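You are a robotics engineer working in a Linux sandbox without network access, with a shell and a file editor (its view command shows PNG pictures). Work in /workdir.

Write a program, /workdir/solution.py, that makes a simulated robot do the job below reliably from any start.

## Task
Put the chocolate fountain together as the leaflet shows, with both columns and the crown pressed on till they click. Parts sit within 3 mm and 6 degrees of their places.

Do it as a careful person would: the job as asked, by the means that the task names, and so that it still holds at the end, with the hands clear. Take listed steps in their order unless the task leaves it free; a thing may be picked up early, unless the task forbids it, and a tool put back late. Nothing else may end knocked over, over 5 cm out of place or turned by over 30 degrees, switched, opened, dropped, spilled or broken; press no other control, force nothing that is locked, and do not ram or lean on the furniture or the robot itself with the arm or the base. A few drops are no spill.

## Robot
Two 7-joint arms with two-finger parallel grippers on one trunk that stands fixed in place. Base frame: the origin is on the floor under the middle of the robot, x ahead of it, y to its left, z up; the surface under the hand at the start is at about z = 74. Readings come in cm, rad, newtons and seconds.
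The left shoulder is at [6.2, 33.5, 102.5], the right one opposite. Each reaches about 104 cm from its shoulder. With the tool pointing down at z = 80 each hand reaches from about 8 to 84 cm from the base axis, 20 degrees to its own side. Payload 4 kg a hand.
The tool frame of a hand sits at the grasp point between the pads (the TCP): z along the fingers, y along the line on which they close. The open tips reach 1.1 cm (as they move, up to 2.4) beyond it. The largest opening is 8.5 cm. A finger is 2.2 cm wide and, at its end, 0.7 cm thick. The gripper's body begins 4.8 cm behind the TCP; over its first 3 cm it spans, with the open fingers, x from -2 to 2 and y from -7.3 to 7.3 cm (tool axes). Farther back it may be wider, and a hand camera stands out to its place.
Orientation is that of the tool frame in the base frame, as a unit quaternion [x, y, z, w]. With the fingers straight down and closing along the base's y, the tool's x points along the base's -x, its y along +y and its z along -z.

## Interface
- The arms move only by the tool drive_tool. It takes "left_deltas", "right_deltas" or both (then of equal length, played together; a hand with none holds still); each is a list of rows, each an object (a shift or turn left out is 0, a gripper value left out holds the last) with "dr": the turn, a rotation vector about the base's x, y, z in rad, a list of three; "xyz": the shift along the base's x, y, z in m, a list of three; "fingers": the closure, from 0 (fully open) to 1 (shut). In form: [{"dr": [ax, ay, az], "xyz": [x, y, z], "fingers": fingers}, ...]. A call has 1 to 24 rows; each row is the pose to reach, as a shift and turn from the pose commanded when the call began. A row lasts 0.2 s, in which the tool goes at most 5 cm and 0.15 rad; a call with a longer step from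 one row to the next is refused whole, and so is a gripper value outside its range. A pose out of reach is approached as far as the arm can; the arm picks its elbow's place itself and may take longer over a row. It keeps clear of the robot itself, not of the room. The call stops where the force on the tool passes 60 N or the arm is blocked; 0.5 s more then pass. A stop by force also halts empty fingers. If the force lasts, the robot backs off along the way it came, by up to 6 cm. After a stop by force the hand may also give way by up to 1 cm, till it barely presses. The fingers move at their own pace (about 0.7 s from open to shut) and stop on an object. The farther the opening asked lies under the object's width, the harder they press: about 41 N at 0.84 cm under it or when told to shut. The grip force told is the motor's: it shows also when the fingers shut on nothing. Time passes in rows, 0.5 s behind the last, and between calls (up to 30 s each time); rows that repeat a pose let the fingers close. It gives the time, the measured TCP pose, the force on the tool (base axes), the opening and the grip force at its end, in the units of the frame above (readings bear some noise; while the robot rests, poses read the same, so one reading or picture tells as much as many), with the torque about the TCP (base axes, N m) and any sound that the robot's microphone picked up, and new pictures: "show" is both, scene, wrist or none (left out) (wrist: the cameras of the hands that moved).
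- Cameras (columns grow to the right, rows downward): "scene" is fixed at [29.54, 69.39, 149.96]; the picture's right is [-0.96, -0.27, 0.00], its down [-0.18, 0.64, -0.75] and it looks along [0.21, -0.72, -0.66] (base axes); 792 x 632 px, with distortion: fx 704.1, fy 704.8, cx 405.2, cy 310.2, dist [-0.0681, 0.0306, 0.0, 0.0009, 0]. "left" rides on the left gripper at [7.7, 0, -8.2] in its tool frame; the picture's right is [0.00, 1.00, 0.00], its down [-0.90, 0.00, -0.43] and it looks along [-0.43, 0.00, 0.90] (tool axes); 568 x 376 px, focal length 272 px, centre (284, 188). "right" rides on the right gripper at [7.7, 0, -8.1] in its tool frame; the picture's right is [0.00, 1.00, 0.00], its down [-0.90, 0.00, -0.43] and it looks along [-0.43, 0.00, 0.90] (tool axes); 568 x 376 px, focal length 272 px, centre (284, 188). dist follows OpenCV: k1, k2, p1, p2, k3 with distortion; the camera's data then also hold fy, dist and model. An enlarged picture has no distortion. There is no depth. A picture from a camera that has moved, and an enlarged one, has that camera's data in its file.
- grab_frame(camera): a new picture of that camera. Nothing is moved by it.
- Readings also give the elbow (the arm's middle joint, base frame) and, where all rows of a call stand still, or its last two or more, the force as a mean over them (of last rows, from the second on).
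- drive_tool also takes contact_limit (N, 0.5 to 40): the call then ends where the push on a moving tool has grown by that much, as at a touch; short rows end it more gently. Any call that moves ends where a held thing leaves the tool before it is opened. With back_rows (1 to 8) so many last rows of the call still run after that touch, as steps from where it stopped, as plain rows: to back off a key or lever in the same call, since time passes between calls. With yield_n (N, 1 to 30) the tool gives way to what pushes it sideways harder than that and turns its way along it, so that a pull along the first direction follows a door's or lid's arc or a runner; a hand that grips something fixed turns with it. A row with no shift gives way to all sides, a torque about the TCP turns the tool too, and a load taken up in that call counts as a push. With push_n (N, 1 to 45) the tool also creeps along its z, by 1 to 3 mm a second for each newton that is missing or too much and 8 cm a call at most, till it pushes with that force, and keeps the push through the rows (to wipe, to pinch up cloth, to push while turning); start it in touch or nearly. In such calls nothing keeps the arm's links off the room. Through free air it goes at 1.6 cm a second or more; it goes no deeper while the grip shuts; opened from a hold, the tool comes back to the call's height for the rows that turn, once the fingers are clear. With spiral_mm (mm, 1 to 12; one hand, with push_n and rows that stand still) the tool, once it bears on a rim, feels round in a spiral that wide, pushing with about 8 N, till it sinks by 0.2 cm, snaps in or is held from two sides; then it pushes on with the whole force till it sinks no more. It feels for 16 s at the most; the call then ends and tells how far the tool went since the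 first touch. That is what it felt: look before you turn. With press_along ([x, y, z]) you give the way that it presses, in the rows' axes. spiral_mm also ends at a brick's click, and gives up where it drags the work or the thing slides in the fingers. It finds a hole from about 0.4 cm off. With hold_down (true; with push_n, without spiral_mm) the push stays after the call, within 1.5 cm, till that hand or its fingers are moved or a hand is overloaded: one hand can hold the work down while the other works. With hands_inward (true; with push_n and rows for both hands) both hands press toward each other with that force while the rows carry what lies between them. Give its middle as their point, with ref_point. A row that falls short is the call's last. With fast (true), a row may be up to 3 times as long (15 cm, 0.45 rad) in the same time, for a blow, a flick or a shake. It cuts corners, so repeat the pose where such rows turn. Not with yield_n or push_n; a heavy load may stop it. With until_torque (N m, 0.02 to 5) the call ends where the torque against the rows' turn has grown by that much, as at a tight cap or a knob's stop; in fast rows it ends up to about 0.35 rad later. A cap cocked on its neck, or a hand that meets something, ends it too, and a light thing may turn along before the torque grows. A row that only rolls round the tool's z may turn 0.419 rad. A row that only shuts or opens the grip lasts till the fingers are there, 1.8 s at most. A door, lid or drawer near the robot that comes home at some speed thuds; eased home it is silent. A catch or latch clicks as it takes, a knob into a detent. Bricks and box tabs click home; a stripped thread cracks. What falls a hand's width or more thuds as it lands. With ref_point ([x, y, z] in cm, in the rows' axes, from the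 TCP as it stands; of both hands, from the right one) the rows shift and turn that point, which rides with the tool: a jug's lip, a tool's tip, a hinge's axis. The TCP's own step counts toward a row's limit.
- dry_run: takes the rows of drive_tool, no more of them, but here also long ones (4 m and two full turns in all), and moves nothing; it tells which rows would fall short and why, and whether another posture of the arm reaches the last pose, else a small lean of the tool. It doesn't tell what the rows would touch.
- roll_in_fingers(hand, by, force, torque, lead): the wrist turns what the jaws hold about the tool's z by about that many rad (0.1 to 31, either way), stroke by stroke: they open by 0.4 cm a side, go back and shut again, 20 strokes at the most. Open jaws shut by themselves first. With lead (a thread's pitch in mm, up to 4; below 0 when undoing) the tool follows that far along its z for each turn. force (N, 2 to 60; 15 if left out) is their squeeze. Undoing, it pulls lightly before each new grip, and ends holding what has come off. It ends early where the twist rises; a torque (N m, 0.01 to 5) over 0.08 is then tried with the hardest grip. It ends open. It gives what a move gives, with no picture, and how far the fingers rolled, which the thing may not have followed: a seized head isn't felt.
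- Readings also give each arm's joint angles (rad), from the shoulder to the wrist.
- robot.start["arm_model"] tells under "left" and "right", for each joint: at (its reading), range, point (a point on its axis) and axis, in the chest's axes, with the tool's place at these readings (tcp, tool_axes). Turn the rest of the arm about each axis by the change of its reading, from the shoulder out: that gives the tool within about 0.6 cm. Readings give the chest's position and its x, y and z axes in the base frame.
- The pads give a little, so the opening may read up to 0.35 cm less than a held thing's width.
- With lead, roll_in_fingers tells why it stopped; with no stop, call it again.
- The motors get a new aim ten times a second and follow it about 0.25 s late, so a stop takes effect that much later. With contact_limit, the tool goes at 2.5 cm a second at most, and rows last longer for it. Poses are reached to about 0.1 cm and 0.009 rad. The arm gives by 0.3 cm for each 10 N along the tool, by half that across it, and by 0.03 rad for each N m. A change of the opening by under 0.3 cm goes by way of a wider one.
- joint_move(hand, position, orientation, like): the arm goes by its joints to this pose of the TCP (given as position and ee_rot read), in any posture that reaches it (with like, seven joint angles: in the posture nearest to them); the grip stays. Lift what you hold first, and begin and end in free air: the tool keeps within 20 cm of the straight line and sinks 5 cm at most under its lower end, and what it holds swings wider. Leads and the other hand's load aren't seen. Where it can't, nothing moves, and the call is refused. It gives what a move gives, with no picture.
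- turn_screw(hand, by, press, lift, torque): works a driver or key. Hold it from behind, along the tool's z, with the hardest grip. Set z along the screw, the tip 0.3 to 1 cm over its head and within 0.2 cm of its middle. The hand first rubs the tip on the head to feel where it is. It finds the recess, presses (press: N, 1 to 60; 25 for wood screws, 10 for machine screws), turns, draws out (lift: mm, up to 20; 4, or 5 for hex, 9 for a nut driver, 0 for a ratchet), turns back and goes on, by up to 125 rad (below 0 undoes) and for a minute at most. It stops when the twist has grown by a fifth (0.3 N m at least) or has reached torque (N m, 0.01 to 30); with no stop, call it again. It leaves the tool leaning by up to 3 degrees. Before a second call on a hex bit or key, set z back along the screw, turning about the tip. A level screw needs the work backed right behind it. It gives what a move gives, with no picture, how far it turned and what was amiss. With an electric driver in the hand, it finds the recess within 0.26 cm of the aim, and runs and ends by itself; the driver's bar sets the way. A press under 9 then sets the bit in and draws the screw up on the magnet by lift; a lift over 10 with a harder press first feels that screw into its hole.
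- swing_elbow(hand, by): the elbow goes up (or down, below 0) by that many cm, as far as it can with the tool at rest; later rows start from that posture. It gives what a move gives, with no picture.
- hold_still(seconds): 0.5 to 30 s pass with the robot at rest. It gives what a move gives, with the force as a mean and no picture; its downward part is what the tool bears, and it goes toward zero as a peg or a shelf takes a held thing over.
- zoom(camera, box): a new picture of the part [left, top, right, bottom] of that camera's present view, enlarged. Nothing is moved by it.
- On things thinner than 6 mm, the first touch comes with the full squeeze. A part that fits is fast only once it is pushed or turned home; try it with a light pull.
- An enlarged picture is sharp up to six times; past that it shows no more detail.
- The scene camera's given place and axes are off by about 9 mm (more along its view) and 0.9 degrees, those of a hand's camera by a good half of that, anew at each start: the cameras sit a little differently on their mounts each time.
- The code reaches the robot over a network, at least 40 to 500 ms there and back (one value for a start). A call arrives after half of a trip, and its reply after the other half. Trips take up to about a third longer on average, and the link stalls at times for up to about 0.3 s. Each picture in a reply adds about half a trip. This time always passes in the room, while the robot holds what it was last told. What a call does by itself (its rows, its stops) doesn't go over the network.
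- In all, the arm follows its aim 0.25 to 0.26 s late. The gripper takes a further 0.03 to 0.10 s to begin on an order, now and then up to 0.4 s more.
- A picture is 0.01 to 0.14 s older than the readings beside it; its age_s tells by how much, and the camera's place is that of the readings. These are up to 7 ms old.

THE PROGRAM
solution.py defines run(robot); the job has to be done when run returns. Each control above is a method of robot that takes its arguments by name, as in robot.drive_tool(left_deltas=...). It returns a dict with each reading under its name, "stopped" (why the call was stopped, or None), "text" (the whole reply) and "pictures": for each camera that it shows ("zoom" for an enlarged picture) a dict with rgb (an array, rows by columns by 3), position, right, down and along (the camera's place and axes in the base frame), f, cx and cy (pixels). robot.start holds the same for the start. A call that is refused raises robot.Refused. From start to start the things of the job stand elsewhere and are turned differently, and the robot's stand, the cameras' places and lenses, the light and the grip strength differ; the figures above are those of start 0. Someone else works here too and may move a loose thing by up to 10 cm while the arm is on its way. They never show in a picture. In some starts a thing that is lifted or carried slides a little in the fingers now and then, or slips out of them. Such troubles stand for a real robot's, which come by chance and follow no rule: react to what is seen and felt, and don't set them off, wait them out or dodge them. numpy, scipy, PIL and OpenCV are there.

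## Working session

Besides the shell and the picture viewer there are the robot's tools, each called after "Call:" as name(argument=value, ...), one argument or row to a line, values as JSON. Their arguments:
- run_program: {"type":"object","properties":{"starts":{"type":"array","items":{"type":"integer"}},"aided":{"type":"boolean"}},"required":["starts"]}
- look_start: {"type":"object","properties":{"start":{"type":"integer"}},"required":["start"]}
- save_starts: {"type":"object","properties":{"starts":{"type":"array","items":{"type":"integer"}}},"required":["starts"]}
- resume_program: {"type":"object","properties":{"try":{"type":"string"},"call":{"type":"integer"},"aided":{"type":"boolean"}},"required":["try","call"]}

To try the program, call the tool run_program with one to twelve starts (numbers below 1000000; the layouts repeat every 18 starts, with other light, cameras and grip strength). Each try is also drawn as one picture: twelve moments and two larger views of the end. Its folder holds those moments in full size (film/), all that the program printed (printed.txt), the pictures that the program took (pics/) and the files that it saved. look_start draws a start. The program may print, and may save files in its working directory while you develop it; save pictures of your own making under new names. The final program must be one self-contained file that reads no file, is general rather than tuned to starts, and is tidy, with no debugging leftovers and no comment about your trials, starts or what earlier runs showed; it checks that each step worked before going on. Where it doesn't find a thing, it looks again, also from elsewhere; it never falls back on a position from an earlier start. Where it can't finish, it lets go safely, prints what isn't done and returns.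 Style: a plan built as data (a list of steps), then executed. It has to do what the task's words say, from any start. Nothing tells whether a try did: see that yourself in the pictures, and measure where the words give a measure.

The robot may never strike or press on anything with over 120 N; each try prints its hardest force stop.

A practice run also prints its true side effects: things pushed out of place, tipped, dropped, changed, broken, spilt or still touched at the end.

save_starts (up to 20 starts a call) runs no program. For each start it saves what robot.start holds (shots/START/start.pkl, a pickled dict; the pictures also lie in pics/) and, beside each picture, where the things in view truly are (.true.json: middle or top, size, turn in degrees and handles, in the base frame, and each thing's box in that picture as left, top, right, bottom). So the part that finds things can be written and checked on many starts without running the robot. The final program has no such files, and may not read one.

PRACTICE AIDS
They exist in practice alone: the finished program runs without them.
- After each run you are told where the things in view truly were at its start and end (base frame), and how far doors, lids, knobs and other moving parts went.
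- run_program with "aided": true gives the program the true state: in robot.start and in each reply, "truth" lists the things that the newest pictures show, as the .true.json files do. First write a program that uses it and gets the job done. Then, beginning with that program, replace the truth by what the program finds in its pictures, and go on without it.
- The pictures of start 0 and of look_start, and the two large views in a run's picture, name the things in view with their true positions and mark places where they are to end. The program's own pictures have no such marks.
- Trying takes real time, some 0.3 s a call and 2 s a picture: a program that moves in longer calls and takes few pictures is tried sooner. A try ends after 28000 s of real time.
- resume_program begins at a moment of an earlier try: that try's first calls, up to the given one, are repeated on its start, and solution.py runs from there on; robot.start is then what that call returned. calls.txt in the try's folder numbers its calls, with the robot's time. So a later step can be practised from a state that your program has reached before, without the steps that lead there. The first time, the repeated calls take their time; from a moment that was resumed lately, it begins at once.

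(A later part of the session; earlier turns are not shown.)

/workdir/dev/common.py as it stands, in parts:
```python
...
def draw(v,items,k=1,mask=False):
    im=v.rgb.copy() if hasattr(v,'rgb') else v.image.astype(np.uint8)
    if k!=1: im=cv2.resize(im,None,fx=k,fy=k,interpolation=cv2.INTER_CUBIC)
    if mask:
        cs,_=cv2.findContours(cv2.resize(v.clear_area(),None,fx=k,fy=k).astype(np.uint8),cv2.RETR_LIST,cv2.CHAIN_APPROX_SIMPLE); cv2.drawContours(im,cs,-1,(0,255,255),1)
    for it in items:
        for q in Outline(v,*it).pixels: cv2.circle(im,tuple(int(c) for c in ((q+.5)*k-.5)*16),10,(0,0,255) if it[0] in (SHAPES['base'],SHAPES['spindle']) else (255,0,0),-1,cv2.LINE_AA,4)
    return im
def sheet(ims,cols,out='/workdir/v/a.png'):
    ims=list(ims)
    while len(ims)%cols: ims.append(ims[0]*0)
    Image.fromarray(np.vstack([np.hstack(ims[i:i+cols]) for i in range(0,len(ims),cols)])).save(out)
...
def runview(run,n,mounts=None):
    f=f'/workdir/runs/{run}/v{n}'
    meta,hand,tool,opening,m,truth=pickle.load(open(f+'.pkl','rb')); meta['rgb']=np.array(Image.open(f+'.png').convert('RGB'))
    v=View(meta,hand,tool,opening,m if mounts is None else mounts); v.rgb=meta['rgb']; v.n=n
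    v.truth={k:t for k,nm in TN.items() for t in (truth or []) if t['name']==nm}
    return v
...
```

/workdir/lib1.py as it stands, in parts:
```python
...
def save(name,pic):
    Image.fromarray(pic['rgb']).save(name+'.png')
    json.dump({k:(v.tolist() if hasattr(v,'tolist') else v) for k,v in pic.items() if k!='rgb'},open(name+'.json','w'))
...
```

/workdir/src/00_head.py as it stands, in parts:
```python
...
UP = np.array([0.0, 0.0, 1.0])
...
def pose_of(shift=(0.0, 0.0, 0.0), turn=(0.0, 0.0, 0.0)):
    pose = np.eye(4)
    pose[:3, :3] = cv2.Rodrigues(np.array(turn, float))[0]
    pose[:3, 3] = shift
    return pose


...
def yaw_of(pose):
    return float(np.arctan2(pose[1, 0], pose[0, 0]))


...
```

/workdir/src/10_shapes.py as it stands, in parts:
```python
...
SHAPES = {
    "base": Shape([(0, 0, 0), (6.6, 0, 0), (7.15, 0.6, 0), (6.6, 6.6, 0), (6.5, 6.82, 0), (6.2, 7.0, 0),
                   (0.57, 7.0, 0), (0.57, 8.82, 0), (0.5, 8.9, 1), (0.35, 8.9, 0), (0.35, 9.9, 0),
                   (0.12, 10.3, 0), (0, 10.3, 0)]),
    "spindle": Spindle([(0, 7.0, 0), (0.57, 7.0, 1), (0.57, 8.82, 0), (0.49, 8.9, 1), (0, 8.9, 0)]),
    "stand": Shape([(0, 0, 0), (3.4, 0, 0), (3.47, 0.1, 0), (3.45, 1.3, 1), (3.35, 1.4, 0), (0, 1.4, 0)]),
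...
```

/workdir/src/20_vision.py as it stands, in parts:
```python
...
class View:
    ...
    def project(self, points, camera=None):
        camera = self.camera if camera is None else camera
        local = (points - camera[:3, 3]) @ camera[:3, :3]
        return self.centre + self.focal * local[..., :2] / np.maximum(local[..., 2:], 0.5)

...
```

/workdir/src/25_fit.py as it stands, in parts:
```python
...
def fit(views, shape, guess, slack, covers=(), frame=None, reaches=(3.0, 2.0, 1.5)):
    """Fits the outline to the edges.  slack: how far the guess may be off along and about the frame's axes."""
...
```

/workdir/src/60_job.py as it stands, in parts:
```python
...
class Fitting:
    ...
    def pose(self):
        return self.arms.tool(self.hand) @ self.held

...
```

```bash
cd /workdir && cat src/60_job.py; cat dev/hook.py dev/common.py dev/sum.sh dev/xc.py
```

```text
# ---------------------------------------------------------------- one step

class Fitting:
    """One attempt at a step of the plan."""

    def __init__(self, table, step):
        self.table, self.arms, self.step, self.shape = table, table.arms, step, SHAPES[step.part]
        self.hand = None      # the hand that does it
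        self.held = None      # the part's pose in the tool's frame
        self.origin = None    # where the part was picked up

    def run(self):
        self.approach()
        self.pick_up()
        self.carry()
        self.thread()
        if self.step.click_grip:
            self.click()
        self.let_go()
        self.check()

    def pose(self):
        return self.arms.tool(self.hand) @ self.held

    def above_seat(self):
        return self.pose()[2, 3] - self.table.level - self.step.seat

    def carrying_height(self):
        """The height at which the part's foot passes over everything."""
        return max(on_axis(pose, shape.height)[2] for shape, pose in self.table.things(but=[self.step.part])) + 2.5

    def best_placing(self, hand, grip):
        step, table = self.step, self.table
        return table.best_spin(hand, table.home(step.part), grip, step.opening, self.carrying_height() + grip[2, 3],
                               [step.part, *table.joined], np.arange(0, 2 * np.pi, np.pi / 2 if step.keyed else 0.1))

    def choose_grip(self):
        """Picks the hand, and gives the tool's pose in the part's frame."""
        step, table = self.step, self.table
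        pose, spins, options = table.places[step.part], np.arange(0, 2 * np.pi, 0.1), []
        for hand in HANDS:
            for rank, lean in enumerate(step.leans):
                for some in (spins[:, None] if step.keyed else [spins]):
                    cost, tool = table.best_spin(hand, pose, step.grip(lean), step.opening, table.safe_height(),
                                                 [step.part], some)
                    if np.isfinite(cost):
                        grip = inverse(pose) @ tool
                        options.append((cost + self.best_placing(hand, grip)[0] + 0.25 * rank, hand, grip))
        cost, hand, grip = min(options, key=lambda option: option[0], default=(np.inf, None, None))
        note("cost", float(cost), hand)
        if not np.isfinite(cost):
            raise Trouble("no hand can grip it where it is")
        self.hand = hand
        return grip

    def hover(self):
        """Takes the open hand to just over the part, with a look at its neighbours on the way."""
        table, arms = self.table, self.arms
        self.held = inverse(self.choose_grip())
        tool = table.places[self.step.part] @ inverse(self.held)
        table.park(OTHER[self.hand])
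        table.travel(self.hand, nudged(tool, max(table.safe_height() - tool[2, 3], 7) * UP))
        if not self.step.keyed:
            expected = dict(table.places)
            view = arms.look(self.hand)
            table.review(view)
            if any(norm((table.places[name] - pose)[:2, 3]) > 1 for name, pose in expected.items()):
                raise Trouble("things have been moved")
        arms.set_opening(self.hand, self.step.opening)
        table.travel(self.hand, nudged(tool, 7 * UP))
        return arms.look(self.hand)

    def approach(self):
        """Finds the part and brings the open fingers round it."""
        table, step = self.table, self.step
        for name in ("base", "stand" if step.keyed else step.part):
            if name not in table.places:
                table.search(name)
        if step.post == "spindle":
            self.choose_grip()
            table.measure_spindle(self.hand)
        if step.keyed:
            table.measure_auger(self.hand)
            self.hover()
        else:
            table.inspect(step.part, self.hover)
        pose = table.places[step.part]
        table.travel(self.hand, nudged(pose @ inverse(self.held), 0.3 * UP))
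        self.arms.settle(self.hand, pose @ inverse(self.held))
        sighting = fit([self.arms.look(self.hand)], self.shape, pose, LEVEL_SLACK)
        note("between", sighting, (sighting.pose - pose)[:3, 3])
        if sighting.share < 0.3:
            raise Trouble("it isn't between the fingers")

    def pick_up(self):
        self.arms.grip(self.hand, self.step.width)
        self.origin = self.table.places.pop(self.step.part)
        self.held = inverse(self.arms.tool(self.hand)) @ self.origin
        self.arms.shift(self.hand, 2.5 * UP, pace=0.4)
        self.look_in_hand()

    def look_in_hand(self):
        """Measures the part in the fingers, where it may have slid or swung; gives the wide and the close view."""
        step, shape, view = self.step, self.shape, self.arms.look(self.hand)
        pose, pads = view.tool @ self.held, view.tool @ step.pads
        ends = [on_axis(pose, step.mouth), on_axis(pose, min(shape.height, step.tips + 2))]
        close = self.arms.look_closely(view, ends, step.width / 2 + 0.8)
        views, slack = [close if step.keyed else view], (0.2, 0.05, 0.2, 0.005, 0.05, 0.005)
        sighting = fit(views, shape, snap(views, shape, pose, 0.15), slack, frame=pads)
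        if sighting.share < 0.65:
            slides = [pads @ pose_of((x, 0, z), (0, swing, 0)) @ inverse(pads) @ pose
                      for x, z in grid(1.4, 0.1) for swing in np.arange(-0.36, 0.37, 0.02)]
            scores = Outline(view, shape, pose, gap=5.0).agreement(np.array(slides))
            sighting = best_of([sighting] + [fit(views, shape, fit([view], shape, slides[index], slack, frame=pads).pose,
                                                 slack, frame=pads) for index in np.argsort(-scores)[:4]])
        note("in hand", sighting, "moved", (inverse(pads) @ sighting.pose @ inverse(pose) @ pads)[:3, 3], np.degrees(turn_between(pose, sighting.pose) @ pads[:3, :3]))
        if sighting.share < 0.4:
            raise Trouble("it isn't to be seen in the fingers")
        self.held = inverse(view.tool) @ sighting.pose
        return view, close

    def look_at_post(self, view):
        """Measures the fountain's axis on the post itself; tells whether that showed well enough."""
        table, post = self.table, self.step.post
        shape, covers = SHAPES[post], [(self.shape, view.tool @ self.held)] + table.mounted(but=post)
        sighting = fit([view], shape, snap([view], shape, table.home(post), 0.15, covers), LEVEL_SLACK, covers)
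        note("post", sighting)
        seen = sighting.share > 0.4 and sighting.matched > 40
        if seen:
            table.put("base", nudged(table.places["base"], [*(sighting.pose - table.home(post))[:2, 3], 0]))
        return seen

    def lift_over(self, tool):
        """Takes the part up and across till it is over where this tool pose would hold it."""
        height = self.carrying_height()
        self.arms.shift(self.hand, max(height - self.pose()[2, 3], 0) * UP, pace=1.5)
        self.table.cross(self.hand, nudged(tool, (height - (tool @ self.held)[2, 3]) * UP), pace=2.0)

    def carry(self):
        """Brings the part to just over the fountain's top, stopping short first for a look past it."""
        table, step = self.table, self.step
        cost, seated = self.best_placing(self.hand, inverse(self.held))
        if not np.isfinite(cost):
            raise Trouble("the hand can't bring it to the base as it holds it")
        if "basin" in table.joined:
            self.lift_over(nudged(seated, ring(-self.shape.radius - 1.5, 0.0, yaw_of(seated))))
            view, _ = self.look_in_hand()
            if not table.confirm(view, "base", [(self.shape, self.pose())]):
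                del table.places["base"]
                raise Trouble("the base isn't where it was")
            self.look_at_post(self.arms.look_closely(view, [on_axis(table.places["base"], POST_TOPS[step.post])], 2.5))
            self.arms.shift(self.hand, [*(table.places["base"] - self.pose())[:2, 3], 0], pace=2.0)
        else:
            self.lift_over(seated)
        self.lower(Fountain(table.joined).height + 0.8)

    def aim(self, height, offset=(0, 0, 0)):
        """The tool's pose that has the part's mouth on the fountain's axis, at a height over the table."""
        goal = on_axis(self.table.places["base"], height) + offset
        return nudged(self.arms.tool(self.hand), goal - on_axis(self.pose(), self.step.mouth))

    def mouth_height(self):
        return on_axis(self.pose(), self.step.mouth)[2] - self.table.level

    def lower(self, height, offset=(0, 0, 0)):
        """Takes the part's mouth down the axis to a height; tells whether nothing was in the way."""
        return self.arms.move(self.hand, self.aim(height, offset), pace=0.5, contact_limit=4)

    def line_up(self):
        """Sets the part upright and measures it and the post; tells whether the post showed."""
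        for _ in range(3):
            view, close = self.look_in_hand()
            pose = view.tool @ self.held
            if tilt_of(pose) < 0.012:
                break
            upright = nudged(view.tool, turn=turn_onto(pose[:3, 2], UP), about=on_axis(pose, self.step.mouth))
            self.arms.move(self.hand, upright, contact_limit=6)
        return self.look_at_post(close)

    def thread(self):
        """Slides the part down its post to the seat, or to the catch; where it snags, it tries again beside."""
        arms, step = self.arms, self.step
        short = 0.2 if step.click_grip else 0.0
        for offset in [np.zeros(3)] * 2 + list(ring(0.17, 0.0, np.arange(6) * 2 * np.pi / 6)):
            if not self.line_up() and "basin" not in self.table.joined:
                raise Trouble("the spindle doesn't show through the basin's hole")
            entry = POST_TOPS[step.post] + 0.3
            free = True
            if self.mouth_height() > entry:
                arms.settle(self.hand, self.aim(self.mouth_height(), offset))
                free = self.lower(entry, offset)
                if free:
                    arms.settle(self.hand, self.aim(entry, offset), 0.05)
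            if free:
                arms.shift(self.hand, (short - self.above_seat()) * UP, pace=0.25, contact_limit=5)
            if self.above_seat() > short + 0.2:
                self.look_in_hand()
            note("above seat", float(self.above_seat()), free)
            if self.above_seat() <= short + 0.2:
                return
            arms.shift(self.hand, (1.0 + max(entry - self.mouth_height(), 0)) * UP, pace=0.4)
        raise Trouble("it doesn't slide down to its seat")

    def click(self):
        """Presses the part on in a light grip, so that the pads give and the jolt spares the joints under it."""
        for firmness in (1.0, 1.6, 2.5):
            clicks = self.arms.clicks
            self.arms.ease_grip(self.hand, firmness * self.step.click_grip)
            if self.arms.clicks > clicks or self.arms.press(self.hand, -UP, 0.9, 8 * firmness):
                return
        raise Trouble("it didn't click")

    def let_go(self):
        self.arms.release(self.hand, self.step.opening)
        top = max(self.carrying_height(), on_axis(self.pose(), self.shape.height)[2] + 2.5)
        self.arms.shift(self.hand, max(top + 3.5 - self.arms.tool(self.hand)[2, 3], 4) * UP, pace=1.5)

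    def check(self):
        """Makes sure that the part has stayed on its seat."""
        table, view = self.table, self.arms.look(self.hand)
        home = table.home(self.step.part)
        home = nudged(home, turn=(yaw_of(self.pose()) - yaw_of(home)) * UP)
        sighting = fit([view], self.shape, home, (0.2, 0.2, 0.1, 0.03, 0.03, 0), table.mounted())
        note("after", sighting, (sighting.pose - home)[:3, 3])
        if sighting.share < 0.3 or norm((sighting.pose - home)[:3, 3]) > 0.7 or tilt_of(sighting.pose) > 0.1:
            raise Trouble("it doesn't sit on its seat")
        table.joined.append(self.step.part)
        table.confirm(view, "base")

    def give_up(self):
        """Puts a part that is still held back where it came from, and frees the hand."""
        arms = self.arms
        if self.hand in arms.loads:
            with suppress(Trouble):
                tool = self.origin @ inverse(self.held)
                self.lift_over(tool)
                if arms.move(self.hand, nudged(tool, 2 * UP), pace=1.0, contact_limit=4):
                    arms.settle(self.hand, nudged(tool, 2 * UP))
                    arms.shift(self.hand, -2.2 * UP, pace=0.25, contact_limit=4)
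        if self.origin is not None:
            self.table.places[self.step.part] = pose_of([*self.pose()[:2, 3], self.table.level])
        if self.hand:
            arms.release(self.hand, self.step.opening)


# ---------------------------------------------------------------- the job

ATTEMPTS = 6


def carry_out(table, step):
    for attempt in range(1, ATTEMPTS + 1):
        fitting = Fitting(table, step)
        try:
            return fitting.run()
        except Trouble as trouble:
            print(f"{step.part}: {trouble}")
            fitting.give_up()
            if attempt == ATTEMPTS:
                raise


def push_home(table, push):
    arms = table.arms
    options = {hand: table.best_spin(hand, table.home(push.part), push.tool, push.opening, table.safe_height(),
                                     table.joined) for hand in HANDS}
    hand = min(HANDS, key=lambda hand: options[hand][0])
    tool = options[hand][1]
    direction = ring(np.sin(push.slant), -np.cos(push.slant), yaw_of(tool))
    table.park(OTHER[hand])
    arms.set_opening(hand, push.opening)
    table.travel(hand, nudged(tool, -6 * direction))
    arms.settle(hand, nudged(tool, -6 * direction))
    if arms.move(hand, nudged(tool, -0.4 * direction), pace=0.4, contact_limit=3):
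        arms.press(hand, direction, 1.4, push.force)
    arms.move(hand, nudged(tool, -6 * direction), pace=1.0)


def mend(table):
    """Pushes the joints home again, from the top down, if one was heard to pop."""
    arms = table.arms
    joints = sum(bool(step.click_grip) for step in PLAN if step.part in table.joined)
    pushes = [push for push in MENDING if push.part in table.joined]
    for _ in range(3):
        if arms.clicks - arms.pops < joints:
            for push in pushes:
                push_home(table, push)
    note("joints", joints, arms.clicks, arms.pops)
    if pushes and arms.clicks - arms.pops < joints:
        raise Trouble("a joint has popped and doesn't click again")
    arms.pops = max(arms.pops, arms.clicks - joints)


def run(robot):
    table = Table(Arms(robot))
    try:
        table.survey()
        for step in PLAN:
            carry_out(table, step)
            mend(table)
        print("The fountain is together.")
    except Trouble as trouble:
        missing = [step.part for step in PLAN if step.part not in table.joined]
        print(f"Not done: {trouble}. Not put on: {', '.join(missing) or 'nothing'}.")
    for hand in sorted(HANDS, key=lambda hand: table.arms.tool(hand)[2, 3]):
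        with suppress(Trouble):
            table.park(hand)


# ================= development logging (not part of the solution)
import json as _json, pickle as _pickle, time as _time, traceback as _tb
from PIL import Image as _Image
np.set_printoptions(suppress=True, precision=2, linewidth=200)
_L = {'n': 0, 'depth': 0, 'calls': 0, 'quiet': 0}
def note(*a):
    with open('log.txt', 'a') as f: print('  ' * _L['depth'] + ' '.join(_fmt(x) for x in a), file=f)
def _fmt(x):
    if isinstance(x, Sighting): return f'<{_fmt(x.pose)} {x.matched}/{x.in_view}={x.share:.2f}>'
    if isinstance(x, np.ndarray) and x.shape == (4, 4): return f'{x[:3,3]}y{np.degrees(yaw_of(x)):.1f}t{np.degrees(tilt_of(x)):.1f}'
    if isinstance(x, View): return f'v{getattr(x,"n","")}'
    if isinstance(x, Step): return x.part
    if isinstance(x, Shape): return [k for k, v in SHAPES.items() if v is x][0]
    if isinstance(x, (list, tuple)): return '(' + ','.join(_fmt(y) for y in x[:4]) + ')'
    if isinstance(x, dict): return '{' + ', '.join(f'{k}:{_fmt(v)}' for k, v in x.items()) + '}'
    if isinstance(x, float): return f'{x:.3f}'
    return str(x)[:400]
def _trace(cls, name):
    f = getattr(cls, name)
    def g(self, *a, **k):
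        note('>', name, *[x for x in a if not callable(x)], *([self.step.part] if name == 'run' else [])); _L['depth'] += 1
        try: r = f(self, *a, **k)
        except Exception as e:
            _L['depth'] -= 1; note('!', name, repr(e)); raise
        _L['depth'] -= 1
        if r is not None: note('<', name, r)
        if name == 'survey': note('level', float(self.level), *[np.r_[m[:3,3], 100*Rotation.from_matrix(m[:3,:3]).as_rotvec()] for m in self.arms.mounts.values()]); [note(k, v) for k, v in self.places.items()]
        return r
    setattr(cls, name, g)
_SKIP = {'shape','home','things','clearance','safe_height','cost','best_spin','best_placing','viewpoint','covers','others','mounted','put','confirm','discover','pose','above_seat','carrying_height','aim','mouth_height','cross','travel','park','views_round','lower','look_in_hand','look_at_post','choose_grip','lift_over'}
for _c in [globals()[n] for n in ('Table','Fitting') if n in globals()]:
    for _n, _f in list(vars(_c).items()):
        if type(_f).__name__ == 'function' and not _n.startswith('_') and _n not in _SKIP: _trace(_c, _n)
_vinit = View.__init__
def _vi(self, picture, hand, tool, opening, mounts):
    _vinit(self, picture, hand, tool, opening, mounts)
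    _L['n'] += 1; self.n = _L['n']
    _Image.fromarray(picture['rgb']).save(f'v{self.n}.png', compress_level=1)
    _pickle.dump(({k: v for k, v in picture.items() if k != 'rgb'}, hand, tool, opening, dict(mounts), _L.get('truth')), open(f'v{self.n}.pkl', 'wb'))
View.__init__ = _vi
_call = Arms.call
def _c2(self, control, **k):
    try: r = _call(self, control, **k)
    except Exception as e:
        note('REFUSED', control, repr(e)); raise
    _L['calls'] += 1
    if 'truth' in r: _L['truth'] = r['truth']
    if control in ('zoom', 'grab_frame'):
        note(f"#{_L['calls']}", control[:4], f"v{_L['n']+1}", *[l for l in r['text'].split('\n') if 'heard' in l]); return r
    h = k.get('hand') or ('left' if 'left_deltas' in k else 'right' if 'right_deltas' in k else _L.get('h', 'left')); _L['h'] = h
    rows = k.get(h + '_deltas', [{}])
    extra = [l.replace("the force on the tool changed by as much as was asked; the commanded pose now lies on the row's line, as far along as the tool got", 'TOUCH') for l in r['text'].split('\n') if not l.startswith(('left_', 'right_', 'chest', 'time', 'left joints', 'right joints'))]
    note(f"#{_L['calls']}", control[:5], h[0], np.array(rows[-1].get('xyz', [])) * 100, {a: b for a, b in k.items() if a in ('contact_limit', 'push_n', 'spiral_mm', 'by')} or '', '->', self.tool(h), 'F', np.array(r[h + '_ft_force']), 'w', r[h + '_grip_width'], 'g', round(r[h + '_gripper_force']),
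         *(['q', np.array(r[h + '_joint angles'])] if len(rows) > 4 and 'contact_limit' not in k or control != 'drive_tool' else []), *['| ' + e for e in extra])
    return r
Arms.call = _c2
import json, glob, os, sys, pickle
from PIL import Image
for _f in sorted(glob.glob('/workdir/src/*.py')): exec(compile(open(_f).read(),_f,'exec'))
np.set_printoptions(suppress=True,precision=3,linewidth=170)
def loadview(f,h,mounts):
    d=json.load(open(f+'.json')); d['rgb']=np.array(Image.open(f+'.png').convert('RGB'))
    G=np.eye(4);G[:3]=np.column_stack([d[k] for k in ("right","down","along","position")])
    M=np.eye(4);M[:3]=np.column_stack([[0,1,0],[-.9028,0,-.43],[-.43,0,.9028],[7.69,0,-8.12 if h=='left' else -8.2]])
    v=View(d,h,G@inverse(M),d.get('width',8.5),mounts); v.name=f; v.rgb=d['rgb']; v.meta=d
    return v
def draw(v,items,k=1,mask=False):
    im=v.rgb.copy() if hasattr(v,'rgb') else v.image.astype(np.uint8)
    if k!=1: im=cv2.resize(im,None,fx=k,fy=k,interpolation=cv2.INTER_CUBIC)
    if mask:
        cs,_=cv2.findContours(cv2.resize(v.clear_area(),None,fx=k,fy=k).astype(np.uint8),cv2.RETR_LIST,cv2.CHAIN_APPROX_SIMPLE); cv2.drawContours(im,cs,-1,(0,255,255),1)
    for it in items:
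        for q in Outline(v,*it).pixels: cv2.circle(im,tuple(int(c) for c in ((q+.5)*k-.5)*16),10,(0,0,255) if it[0] in (SHAPES['base'],SHAPES['spindle']) else (255,0,0),-1,cv2.LINE_AA,4)
    return im
def sheet(ims,cols,out='/workdir/v/a.png'):
    ims=list(ims)
    while len(ims)%cols: ims.append(ims[0]*0)
    Image.fromarray(np.vstack([np.hstack(ims[i:i+cols]) for i in range(0,len(ims),cols)])).save(out)
TN={'base':'fountain base','stand':'peg stand','basin':'fountain basin','auger':'fountain auger','lower column':'lower fountain column','upper column':'upper fountain column','large tier':'large fountain tier','middle tier':'middle fountain tier','small tier':'small fountain tier','crown':'fountain crown'}
def mvec(m): return np.r_[m[:3,3],Rotation.from_matrix(m[:3,:3]).as_rotvec()*100]

def runview(run,n,mounts=None):
    f=f'/workdir/runs/{run}/v{n}'
    meta,hand,tool,opening,m,truth=pickle.load(open(f+'.pkl','rb')); meta['rgb']=np.array(Image.open(f+'.png').convert('RGB'))
    v=View(meta,hand,tool,opening,m if mounts is None else mounts); v.rgb=meta['rgb']; v.n=n
    v.truth={k:t for k,nm in TN.items() for t in (truth or []) if t['name']==nm}
    return v
def note(*a): pass
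#!/bin/sh
# sum.sh NNN : events of each try of a run
for d in /workdir/runs/$1_*; do echo "== $(basename $d)"; grep -E "heard|left the tool|REFUSED|^! |> run|stopped" $d/log.txt | sed -E 's/ q \[[^]]*\]//; s/^ *//; s/the commanded pose.*//; s/drive (.) \[[^]]*\] (\{[^}]*\})? ->/\1/; s/y-?[0-9.]+t[0-9.]+ / /; s/stopped in row ([0-9]+) \([a-z ]*\):/r\1/' | awk '/^> run/{printf "%s ", substr($3,1,3); next} /heard: snap$/{printf "(snap%s) ", $1; next} {print ""; print "   " substr($0,1,170)}'; echo; done

def mk(robot, h):
    arms = Arms.__new__(Arms); arms.robot = robot; arms.readings = dict(robot.start); arms.mounts = {h: np.eye(4) for h in HANDS}; arms.clicks = 0; arms.holding = {}; arms.sounds = []
    def show(tag='', base=(66.83, -2.43, 81.4)):
        r = arms.readings
        t = {x['name']: x for x in r.get('truth', [])}
        F = np.array(r[h + '_ft_force']); T = np.array(r[h + '_ft_torque'])
        M = T + np.cross(arms.tool(h)[:3, 3] - base, F) / 100
        note('@', tag, arms.tool(h), 'F', F, 'M', M, *[f"{n.split()[0][:5]+n.split()[-1][:3]}{t[n]['foot_top_z'][0]}/{t[n]['tilt']}" for n in ('fountain basin', 'lower fountain column', 'upper fountain column', 'fountain crown') if n in t],
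             *[l[:150] for l in r['text'].split('\n') if not l.startswith(('left', 'right', 'chest', 'time'))])
    def go(d, turn=(0, 0, 0), n=1, still=4, tag='', **k):
        d = np.array(d, float); turn = np.array(turn, float)
        rows = [{'xyz': (d * (i + 1) / n / 100).tolist(), 'dr': (turn * (i + 1) / n).tolist()} for i in range(n)]
        arms.call('drive_tool', **{h + '_deltas': rows + rows[-1:] * still}, **k); show(tag)
    return arms, go, show
```

View /workdir/start0/pics/000_scene.png

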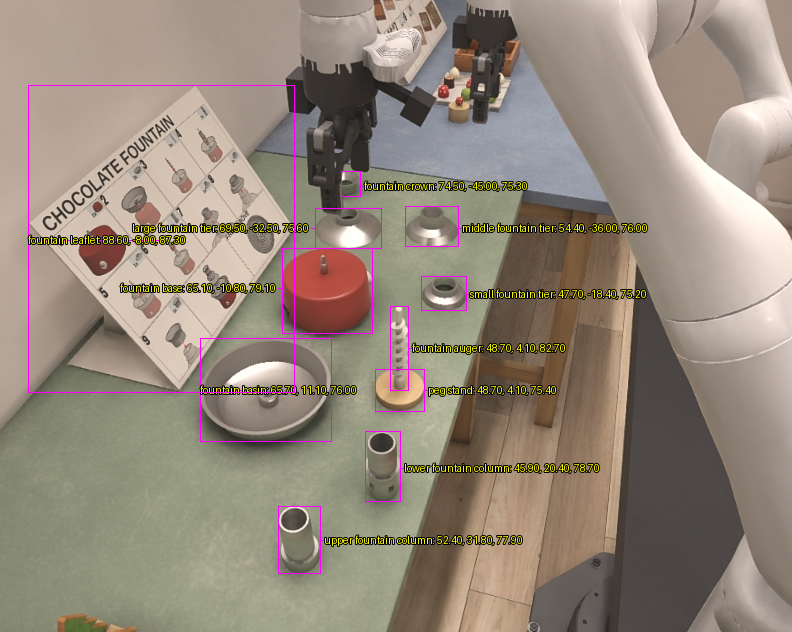

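```bash
cd /workdir && ls runs | tail -30 && ls runs/022_start7 | head -20 && grep -n -E "auger|spindle" runs/022_start7/log.txt | head -40
```

```text
004_start0
005_start1
006_start0
006_start11
006_start13
006_start5
006_start7
006_start9
007_start1
007_start7
008_start1
009_start1
010_start1
011_start1
012_start1
013_start1
014_start2
014_start3
014_start4
015_start4
016_start4
017_start4
018_start2
019_start1
020_start1
021_start1
022_start4
022_start6
022_start7
022_start8
calls.txt
film
film.png
log.txt
pics
printed.txt
solution.py
v1.pkl
v1.png
v10.pkl
v10.png
v100.pkl
v100.png
v101.pkl
v101.png
v102.pkl
v102.png
v103.pkl
v103.png
v104.pkl
58:auger [31.31 13.01 75.37]y0.0t0.0
62:    > measure_spindle left
73:      spindle <[47.85 -2.   73.96]y-1.6t0.0 278/461=0.59>
110:    > measure_spindle left
121:      spindle <[47.83 -1.96 73.96]y5.5t0.0 285/464=0.60>
143:    > measure_spindle left
153:      spindle <[47.84 -2.   73.97]y4.7t0.0 288/465=0.61>
184:    > measure_spindle left
195:      spindle <[47.86 -2.   73.97]y5.2t0.0 280/462=0.60>
245:> run auger
248:    > measure_spindle left
259:      spindle <[47.86 -1.95 73.97]y5.7t0.0 245/410=0.59>
260:    > measure_auger left
270:      auger <[31.31 12.96 75.36]y-105.1t0.1 947/1117=0.84>
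448:> run auger
451:    > measure_spindle left
462:      spindle <[47.88 -1.97 73.97]y6.1t0.0 240/403=0.58>
463:    > measure_auger left
473:      auger <[31.26 13.04 75.37]y52.7t0.2 114/1106=0.10>
474:    ! measure_auger Trouble("the auger isn't on its peg")
475:  ! approach Trouble("the auger isn't on its peg")
476:! run Trouble("the auger isn't on its peg")
479:> run auger
482:    > measure_spindle left
492:      spindle <[47.89 -1.95 73.97]y5.7t0.0 236/405=0.57>
493:    > measure_auger left
503:      auger <[31.08 13.   75.37]y-5.8t0.1 128/1105=0.12>
504:    ! measure_auger Trouble("the auger isn't on its peg")
505:  ! approach Trouble("the auger isn't on its peg")
506:! run Trouble("the auger isn't on its peg")
509:> run auger
512:    > measure_spindle left
522:      spindle <[47.85 -1.95 73.97]y5.8t0.0 247/413=0.59>
523:    > measure_auger left
533:      auger <[31.12 12.98 75.37]y-0.9t0.1 126/1095=0.11>
534:    ! measure_auger Trouble("the auger isn't on its peg")
535:  ! approach Trouble("the auger isn't on its peg")
536:! run Trouble("the auger isn't on its peg")
539:> run auger
542:    > measure_spindle left
```

```bash
cd /workdir && for d in runs/*; do if [ -f $d/log.txt ]; then grep -B3 -E "^ *auger <" $d/log.txt | grep -E "zoom|auger <" | head -2 | tr '\n' ' ' | sed "s|^|$d |"; echo; fi; done | grep auger; sed -n 245,300p runs/022_start7/log.txt | cut -c1-200
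```

```text
runs/022_start4       #92 zoom v33       auger <[41.78 12.74 75.37]y-97.5t0.1 976/1158=0.84> 
runs/022_start6       #68 zoom v26       auger <[48.77 30.58 75.41]y-96.6t0.0 920/1141=0.80> 
runs/022_start7       #115 zoom v41       auger <[31.31 12.96 75.36]y-105.1t0.1 947/1117=0.84> 
runs/022_start8       #90 zoom v31       auger <[42.56  5.96 75.41]y-94.8t0.1 972/1202=0.80> 
> run auger
  > approach
    cost 0.365 left
    > measure_spindle left
      > inspect base
        > look_at left [47.89 -2.06 83.47] 21 0.200 -0.492
          #107 drive l [0.   0.   0.92]  -> [47.49 -1.83 96.94]y-16.7t157.2 F [ 0.5  0.  -0.2] w 5.360 g 0
          #108 drive l [-5.31  2.83  0.03]  -> [42.19  1.06 96.97]y-28.2t148.6 F [ 0.1  0.1 -0.1] w 5.360 g 0
          #109 drive l [-0.01 -0.06 -3.89] {contact_limit:6} -> [42.16  0.98 93.14]y-28.2t148.6 F [-0.8 -0.7  0.4] w 5.360 g 0
          #110 grab v38
        < look_at v38
        confirm base <[47.86 -1.99 73.98]y5.2t0.0 482/507=0.94>
      < inspect v38
      #111 zoom v39
      spindle <[47.86 -1.95 73.97]y5.7t0.0 245/410=0.59>
    > measure_auger left
      > inspect stand
        > look_at left [31.37 13.02 82.97] 29 0.550 -0.474
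          #112 drive l [0.   0.   3.83]  -> [42.14  1.   96.94]y-28.2t148.7 F [ 0.4  0.6 -0.6] w 5.360 g 0
          #113 drive l [-18.79  18.2   10.28]  -> [ 23.39  19.3  107.19]y-37.7t146.9 F [-0.8  0.7  0.6] w 5.360 g 0 q [ 1.25 -0.69  0.12  2.32  0.39  1.02 -0.6 ]
          #114 grab v40
        < look_at v40
        confirm stand <[31.32 12.94 73.97]y0.0t0.0 52/65=0.71>
      < inspect v40
      #115 zoom v41
      auger <[31.31 12.96 75.36]y-105.1t0.1 947/1117=0.84>
    > hover
      cost 0.293 left
      #116 drive l [ 7.58 -6.45 -9.41]  -> [30.98 12.72 97.69]y21.2t165.8 F [ 0.4  0.7 -0.2] w 5.360 g 0 q [ 0.9   0.06 -0.01  2.07  0.29  0.95 -1.44]
      #117 drive l []  -> [30.98 12.7  97.71]y20.7t165.8 F [ 0.3 -0.9  0.1] w 3.470 g 0
      #118 grab v42
    < hover v42
    #119 drive l [-0.01  0.15 -6.63] {contact_limit:6} -> [30.95 12.88 91.14]y20.6t165.8 F [ 0.  -0.5  0.4] w 3.470 g 0
    #120 drive l [ 0.01 -0.02 -0.29]  -> [30.99 12.86 90.83]y20.7t165.8 F [-0.5 -0.7  0.3] w 3.470 g 0
    #121 grab v43
    between <[31.32 13.   75.36]y-105.1t0.1 260/440=0.58> [ 0.    0.04 -0.  ]
  > pick_up
    #122 drive l []  -> [30.99 12.85 90.85]y20.6t165.8 F [-0.1 -0.3  0. ] w 0.860 g 39
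    #123 drive l [0.  0.  2.5]  -> [30.96 12.85 93.37]y20.6t165.8 F [-0.9  0.5  0.5] w 0.860 g 39 q [ 0.9   0.13 -0.01  2.17  0.33  0.8  -1.49]
    #124 grab v44
    #125 zoom v45
    in hand <[31.33 12.97 77.88]y-105.1t0.3 1005/1191=0.84> moved [0.06 0.08 0.02] [ 0.34 -0.06  0.06]
  > carry
    #126 drive l [0.   0.   9.59]  -> [ 30.99  12.83 103.03]y20.7t165.8 F [0.  0.1 0.1] w 0.860 g 38 q [ 0.88 -0.01 -0.02  1.95  0.26  1.13 -1.37]
    #127 drive l [ 14.91 -12.44  -0.07]  -> [ 45.88   0.4  102.85]y-48.3t165.6 F [ 0.6  0.1 -0.2] w 0.860 g 39 q [ 0.62  0.34 -0.04  1.53 -0.04  1.02  0.2 ]
    #128 grab v46
    #129 zoom v47
    in hand <[46.1   0.02 87.35]y-174.0t0.2 1037/1193=0.86> moved [-0.03  0.    0.01] [-0.06  0.1  -0.03]
    confirm base <[47.89 -2.02 73.99]y5.7t0.0 418/448=0.92>
    #130 zoom v48
    post <[47.89 -1.99 73.97]y5.7t0.0 209/317=0.64>
    #131 drive l [ 1.79 -2.01  0.  ]  -> [ 47.69  -1.58 102.87]y-48.3t165.7 F [-0.4  0.5 -0.7] w 0.860 g 39
    #132 drive l [-0.03 -0.06 -1.6 ] {contact_limit:4} -> [ 47.62  -1.73 101.31]y-48.3t165.6 F [ 0.6  0.3 -0.9] w 0.860 g 39
  > thread
    > line_up
      #133 grab v49
```

```bash
cd /workdir && cat > dev/t5.py <<'E'
exec(open('/workdir/dev/common.py').read())
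ims=[]
for run,n,p,y in (('022_start4',33,(41.78,12.74,75.37),-97.5),('022_start6',26,(48.77,30.58,75.41),-96.6),('022_start7',41,(31.31,12.96,75.36),-105.1),('022_start8',31,(42.56,5.96,75.41),-94.8)):
    v=runview(run,n); t=v.truth['auger']; print(run,t, v.truth.get('base'), v.truth.get('stand'))
    sh=SHAPES['auger']
    for yy in np.arange(-120,-70,6):
        s=fit([v],sh,pose_of(p,np.radians(yy)*UP),(0.1,0.1,0.02,0.005,0.005,0.3))
        s2=fit([v],sh,pose_of(p,np.radians(yy)*UP),(0.1,0.1,0.1,0.005,0.005,0.0))
        print(yy, round(np.degrees(yaw_of(s.pose)),1), round(s.share,3), s.pose[:3,3], '|', round(s2.share,3), s2.pose[:3,3])
    im=draw(v,[(sh,pose_of(p,np.radians(y)*UP))],3)
    ims.append(im[:,852-150:852+150]); ims.append(cv2.resize(v.rgb,None,fx=3,fy=3,interpolation=cv2.INTER_CUBIC)[:,852-100:852+100])
Image.fromarray(np.hstack(ims)).save('/workdir/v/a.png')
E
python3 dev/t5.py
```

```text
022_start4 {'name': 'fountain auger', 'centre': [41.7, 12.7, 82.7], 'size': [2.3, 2.3, 14.6], 'yaw': -95.0, 'tilt': 0, 'foot_top_z': [75.4, 90.0]} {'name': 'fountain base', 'centre': [63.0, -1.0, 79.1], 'size': [14.4, 15.0, 10.3], 'yaw': 167.0, 'tilt': 0, 'foot_top_z': [74.0, 84.3]} {'name': 'peg stand', 'centre': [41.7, 12.7, 75.4], 'size': [7.0, 7.0, 2.8], 'yaw': -95.0, 'tilt': 0, 'foot_top_z': [74.0, 76.8]}
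-120 -115.5 0.778 [41.783 12.74  75.366] | 0.717 [41.792 12.735 75.308]
-114 -111.6 0.832 [41.787 12.737 75.362] | 0.774 [41.8   12.733 75.289]
-108 -97.2 0.834 [41.784 12.739 75.358] | 0.791 [41.807 12.73  75.264]
-102 -97.4 0.831 [41.784 12.739 75.358] | 0.829 [41.797 12.738 75.315]
-96 -97.5 0.833 [41.784 12.738 75.357] | 0.846 [41.796 12.733 75.297]
-90 -97.1 0.828 [41.783 12.739 75.359] | 0.817 [41.797 12.734 75.301]
-84 -94.8 0.83 [41.781 12.74  75.364] | 0.781 [41.789 12.739 75.337]
-78 -85.4 0.782 [41.783 12.742 75.366] | 0.757 [41.786 12.741 75.36 ]
-72 -78.6 0.754 [41.783 12.742 75.369] | 0.733 [41.783 12.744 75.379]
022_start6 {'name': 'fountain auger', 'centre': [48.8, 30.5, 82.7], 'size': [2.3, 2.3, 14.6], 'yaw': -97.0, 'tilt': 0, 'foot_top_z': [75.4, 90.0]} {'name': 'fountain base', 'centre': [62.9, 12.2, 79.1], 'size': [14.4, 15.0, 10.3], 'yaw': -82.0, 'tilt': 0, 'foot_top_z': [74.0, 84.3]} {'name': 'peg stand', 'centre': [48.8, 30.5, 75.4], 'size': [7.0, 7.0, 2.8], 'yaw': -97.0, 'tilt': 0, 'foot_top_z': [74.0, 76.8]}
-120 -121.3 0.708 [48.763 30.583 75.409] | 0.696 [48.78  30.582 75.343]
-114 -117.2 0.755 [48.769 30.583 75.407] | 0.734 [48.792 30.581 75.309]
-108 -100.4 0.798 [48.769 30.582 75.398] | 0.797 [48.797 30.582 75.301]
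-102 -100.3 0.799 [48.768 30.582 75.399] | 0.794 [48.782 30.582 75.342]
-96 -100.1 0.794 [48.768 30.582 75.399] | 0.817 [48.784 30.581 75.334]
-90 -98.4 0.799 [48.767 30.582 75.401] | 0.778 [48.783 30.581 75.342]
-84 -91.3 0.775 [48.771 30.582 75.398] | 0.749 [48.775 30.583 75.37 ]
-78 -87.6 0.754 [48.767 30.583 75.405] | 0.718 [48.772 30.585 75.383]
-72 -74.4 0.688 [48.768 30.585 75.409] | 0.683 [48.769 30.586 75.407]
022_start7 {'name': 'fountain auger', 'centre': [31.3, 13.1, 82.7], 'size': [2.3, 2.3, 14.6], 'yaw': -91.0, 'tilt': 0, 'foot_top_z': [75.4, 90.0]} {'name': 'fountain base', 'centre': [47.7, -1.9, 79.1], 'size': [14.4, 15.0, 10.3], 'yaw': -87.0, 'tilt': 0, 'foot_top_z': [74.0, 84.3]} {'name': 'peg stand', 'centre': [31.3, 13.1, 75.4], 'size': [7.0, 7.0, 2.8], 'yaw': -91.0, 'tilt': 0, 'foot_top_z': [74.0, 76.8]}
-120 -109.6 0.816 [31.317 12.951 75.353] | 0.77 [31.324 12.943 75.255]
-114 -102.3 0.841 [31.319 12.951 75.351] | 0.793 [31.325 12.943 75.272]
-108 -102.1 0.838 [31.32  12.951 75.348] | 0.835 [31.334 12.944 75.264]
-102 -89.0 0.834 [31.322 12.952 75.346] | 0.834 [31.335 12.94  75.23 ]
-96 -88.1 0.839 [31.326 12.951 75.342] | 0.828 [31.336 12.943 75.249]
-90 -88.3 0.841 [31.326 12.951 75.342] | 0.831 [31.336 12.941 75.249]
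-84 -88.1 0.84 [31.326 12.951 75.342] | 0.829 [31.336 12.938 75.239]
-78 -87.8 0.842 [31.325 12.951 75.342] | 0.803 [31.335 12.942 75.271]
-72 -81.6 0.811 [31.325 12.953 75.349] | 0.778 [31.332 12.945 75.287]
022_start8 {'name': 'fountain auger', 'centre': [42.6, 5.9, 82.7], 'size': [2.3, 2.3, 14.6], 'yaw': -95.0, 'tilt': 0, 'foot_top_z': [75.4, 90.0]} {'name': 'fountain base', 'centre': [58.2, -7.2, 79.1], 'size': [14.4, 15.0, 10.3], 'yaw': -176.0, 'tilt': 0, 'foot_top_z': [74.0, 84.3]} {'name': 'peg stand', 'centre': [42.6, 5.9, 75.4], 'size': [7.0, 7.0, 2.8], 'yaw': -95.0, 'tilt': 0, 'foot_top_z': [74.0, 76.8]}
-120 -110.8 0.742 [42.574  5.979 75.396] | 0.709 [42.583  5.986 75.323]
-114 -111.2 0.796 [42.568  5.966 75.404] | 0.782 [42.591  5.989 75.321]
-108 -95.4 0.786 [42.558  5.962 75.408] | 0.791 [42.574  5.971 75.358]
-102 -94.5 0.797 [42.563  5.965 75.403] | 0.799 [42.569  5.972 75.37 ]
-96 -94.6 0.799 [42.563  5.966 75.403] | 0.794 [42.568  5.969 75.381]
-90 -90.2 0.785 [42.562  5.965 75.407] | 0.784 [42.565  5.967 75.395]
-84 -81.2 0.755 [42.56   5.966 75.414] | 0.763 [42.56   5.966 75.414]
-78 -80.0 0.758 [42.561  5.967 75.413] | 0.754 [42.56   5.966 75.42 ]
-72 -78.1 0.751 [42.561  5.967 75.414] | 0.734 [42.558  5.964 75.436]
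```

View /workdir/v/a.png

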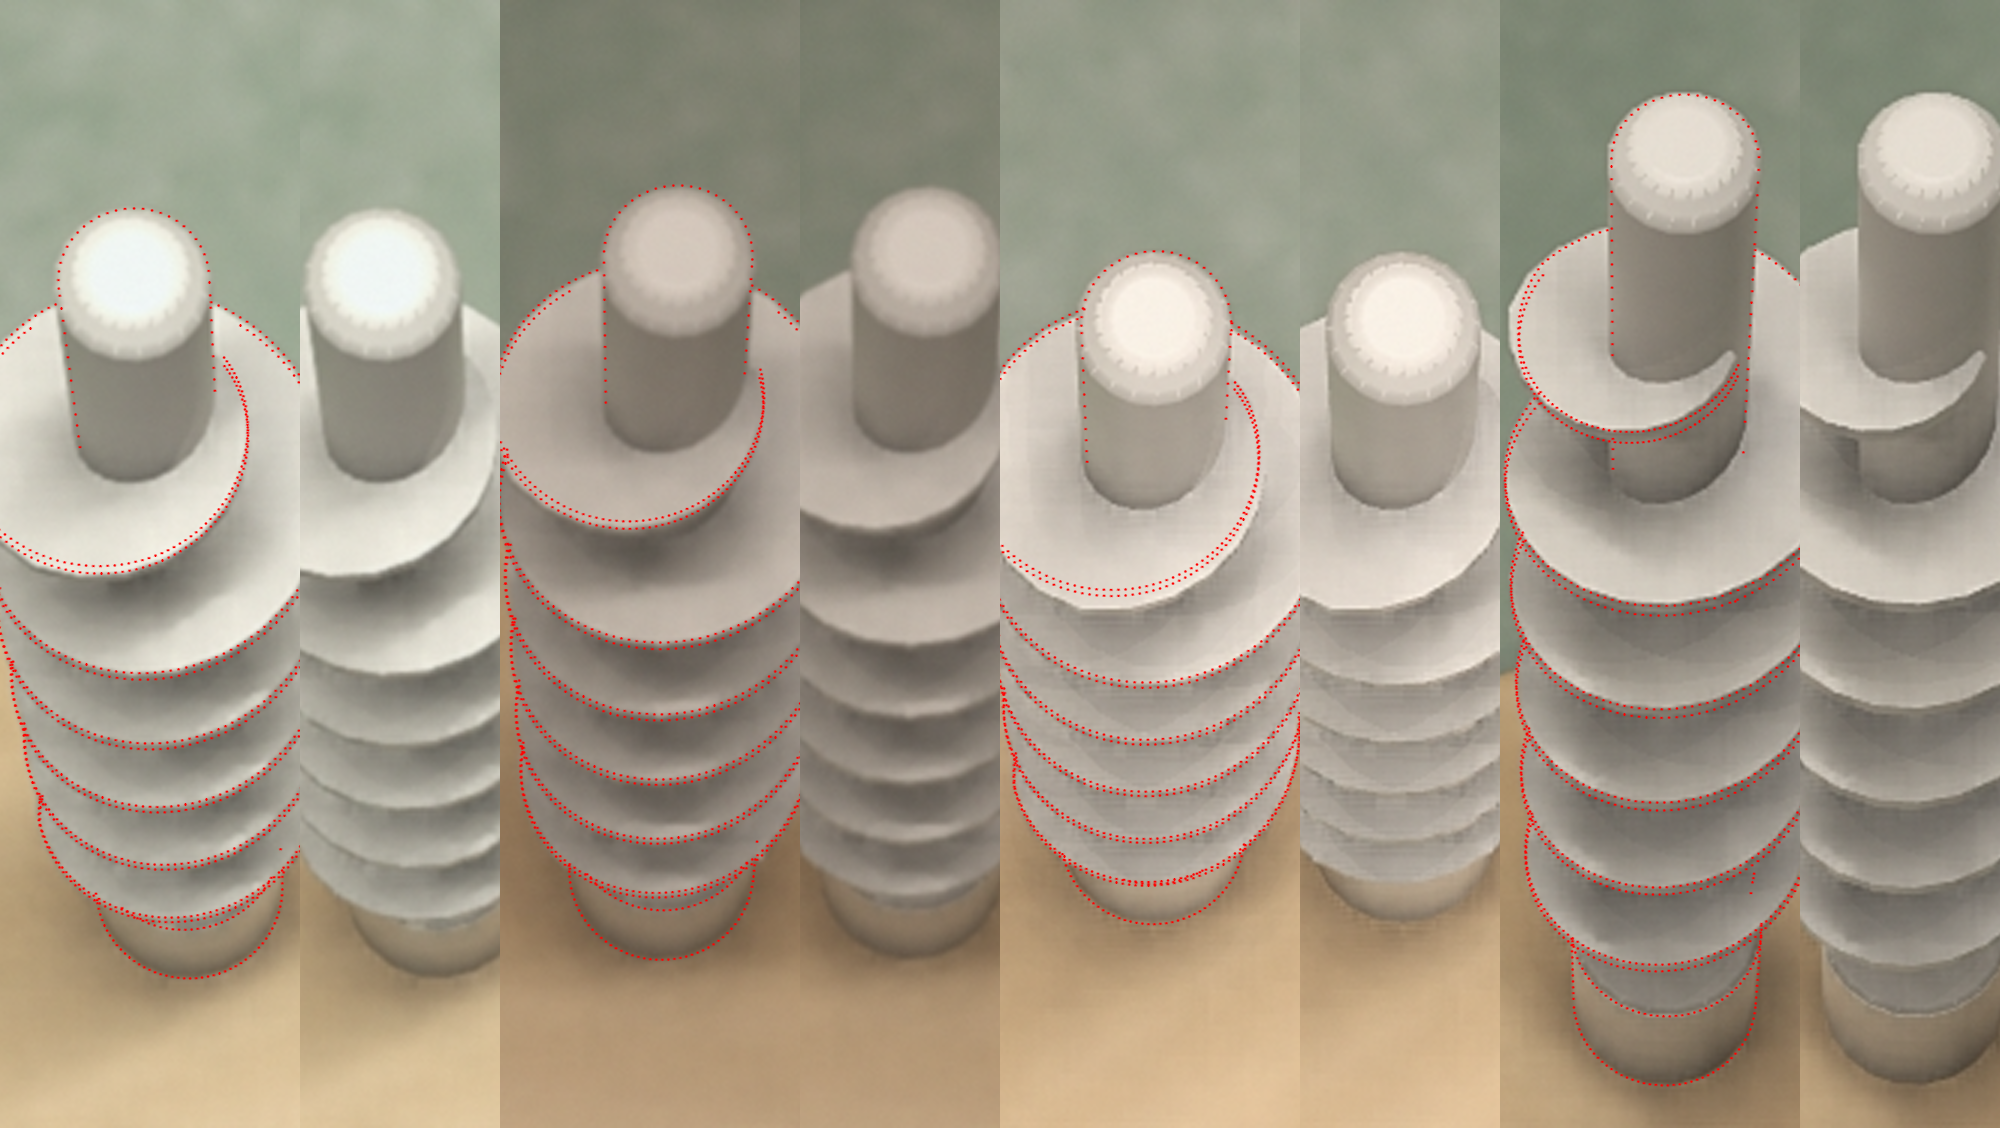

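```bash
cd /workdir && cat > dev/t6.py <<'E'
exec(open('/workdir/dev/common.py').read())
import re
ims=[]
for run in sorted(os.listdir('runs')):
    if not run.startswith('022'): continue
    L=open(f'runs/{run}/log.txt').read()
    for m in list(re.finditer(r'zoom v(\d+)\n *spindle <\[([^\]]*)\]y([-\d.]+)t',L))[:3]:
        v=runview(run,int(m[1])); p=np.array(m[2].split(),float); y=float(m[3])
        print(run,m[1],y%90,v.truth['base']['yaw']%90)
        im=draw(v,[(SHAPES['spindle'],pose_of(p,np.radians(v.truth['base']['yaw'])*UP))],2)
        c=(v.project(p+9.3*UP)*2).astype(int)
        raw=cv2.resize(v.rgb,None,fx=2,fy=2,interpolation=cv2.INTER_CUBIC)
        ims+= [x[c[1]-130:c[1]+130,c[0]-110:c[0]+110] for x in (im,raw)]
sheet(ims,8)
E
python3 dev/t6.py
```

```text
022_start4 14 71.7 77.0
022_start4 18 72.1 77.0
022_start4 21 72.6 77.0
022_start6 14 11.1 8.0
022_start6 24 2.5999999999999943 8.0
022_start7 14 88.4 3.0
022_start7 21 5.5 3.0
022_start7 24 4.7 3.0
022_start8 14 88.7 4.0
022_start8 19 89.0 4.0
022_start8 29 4.2 4.0
```

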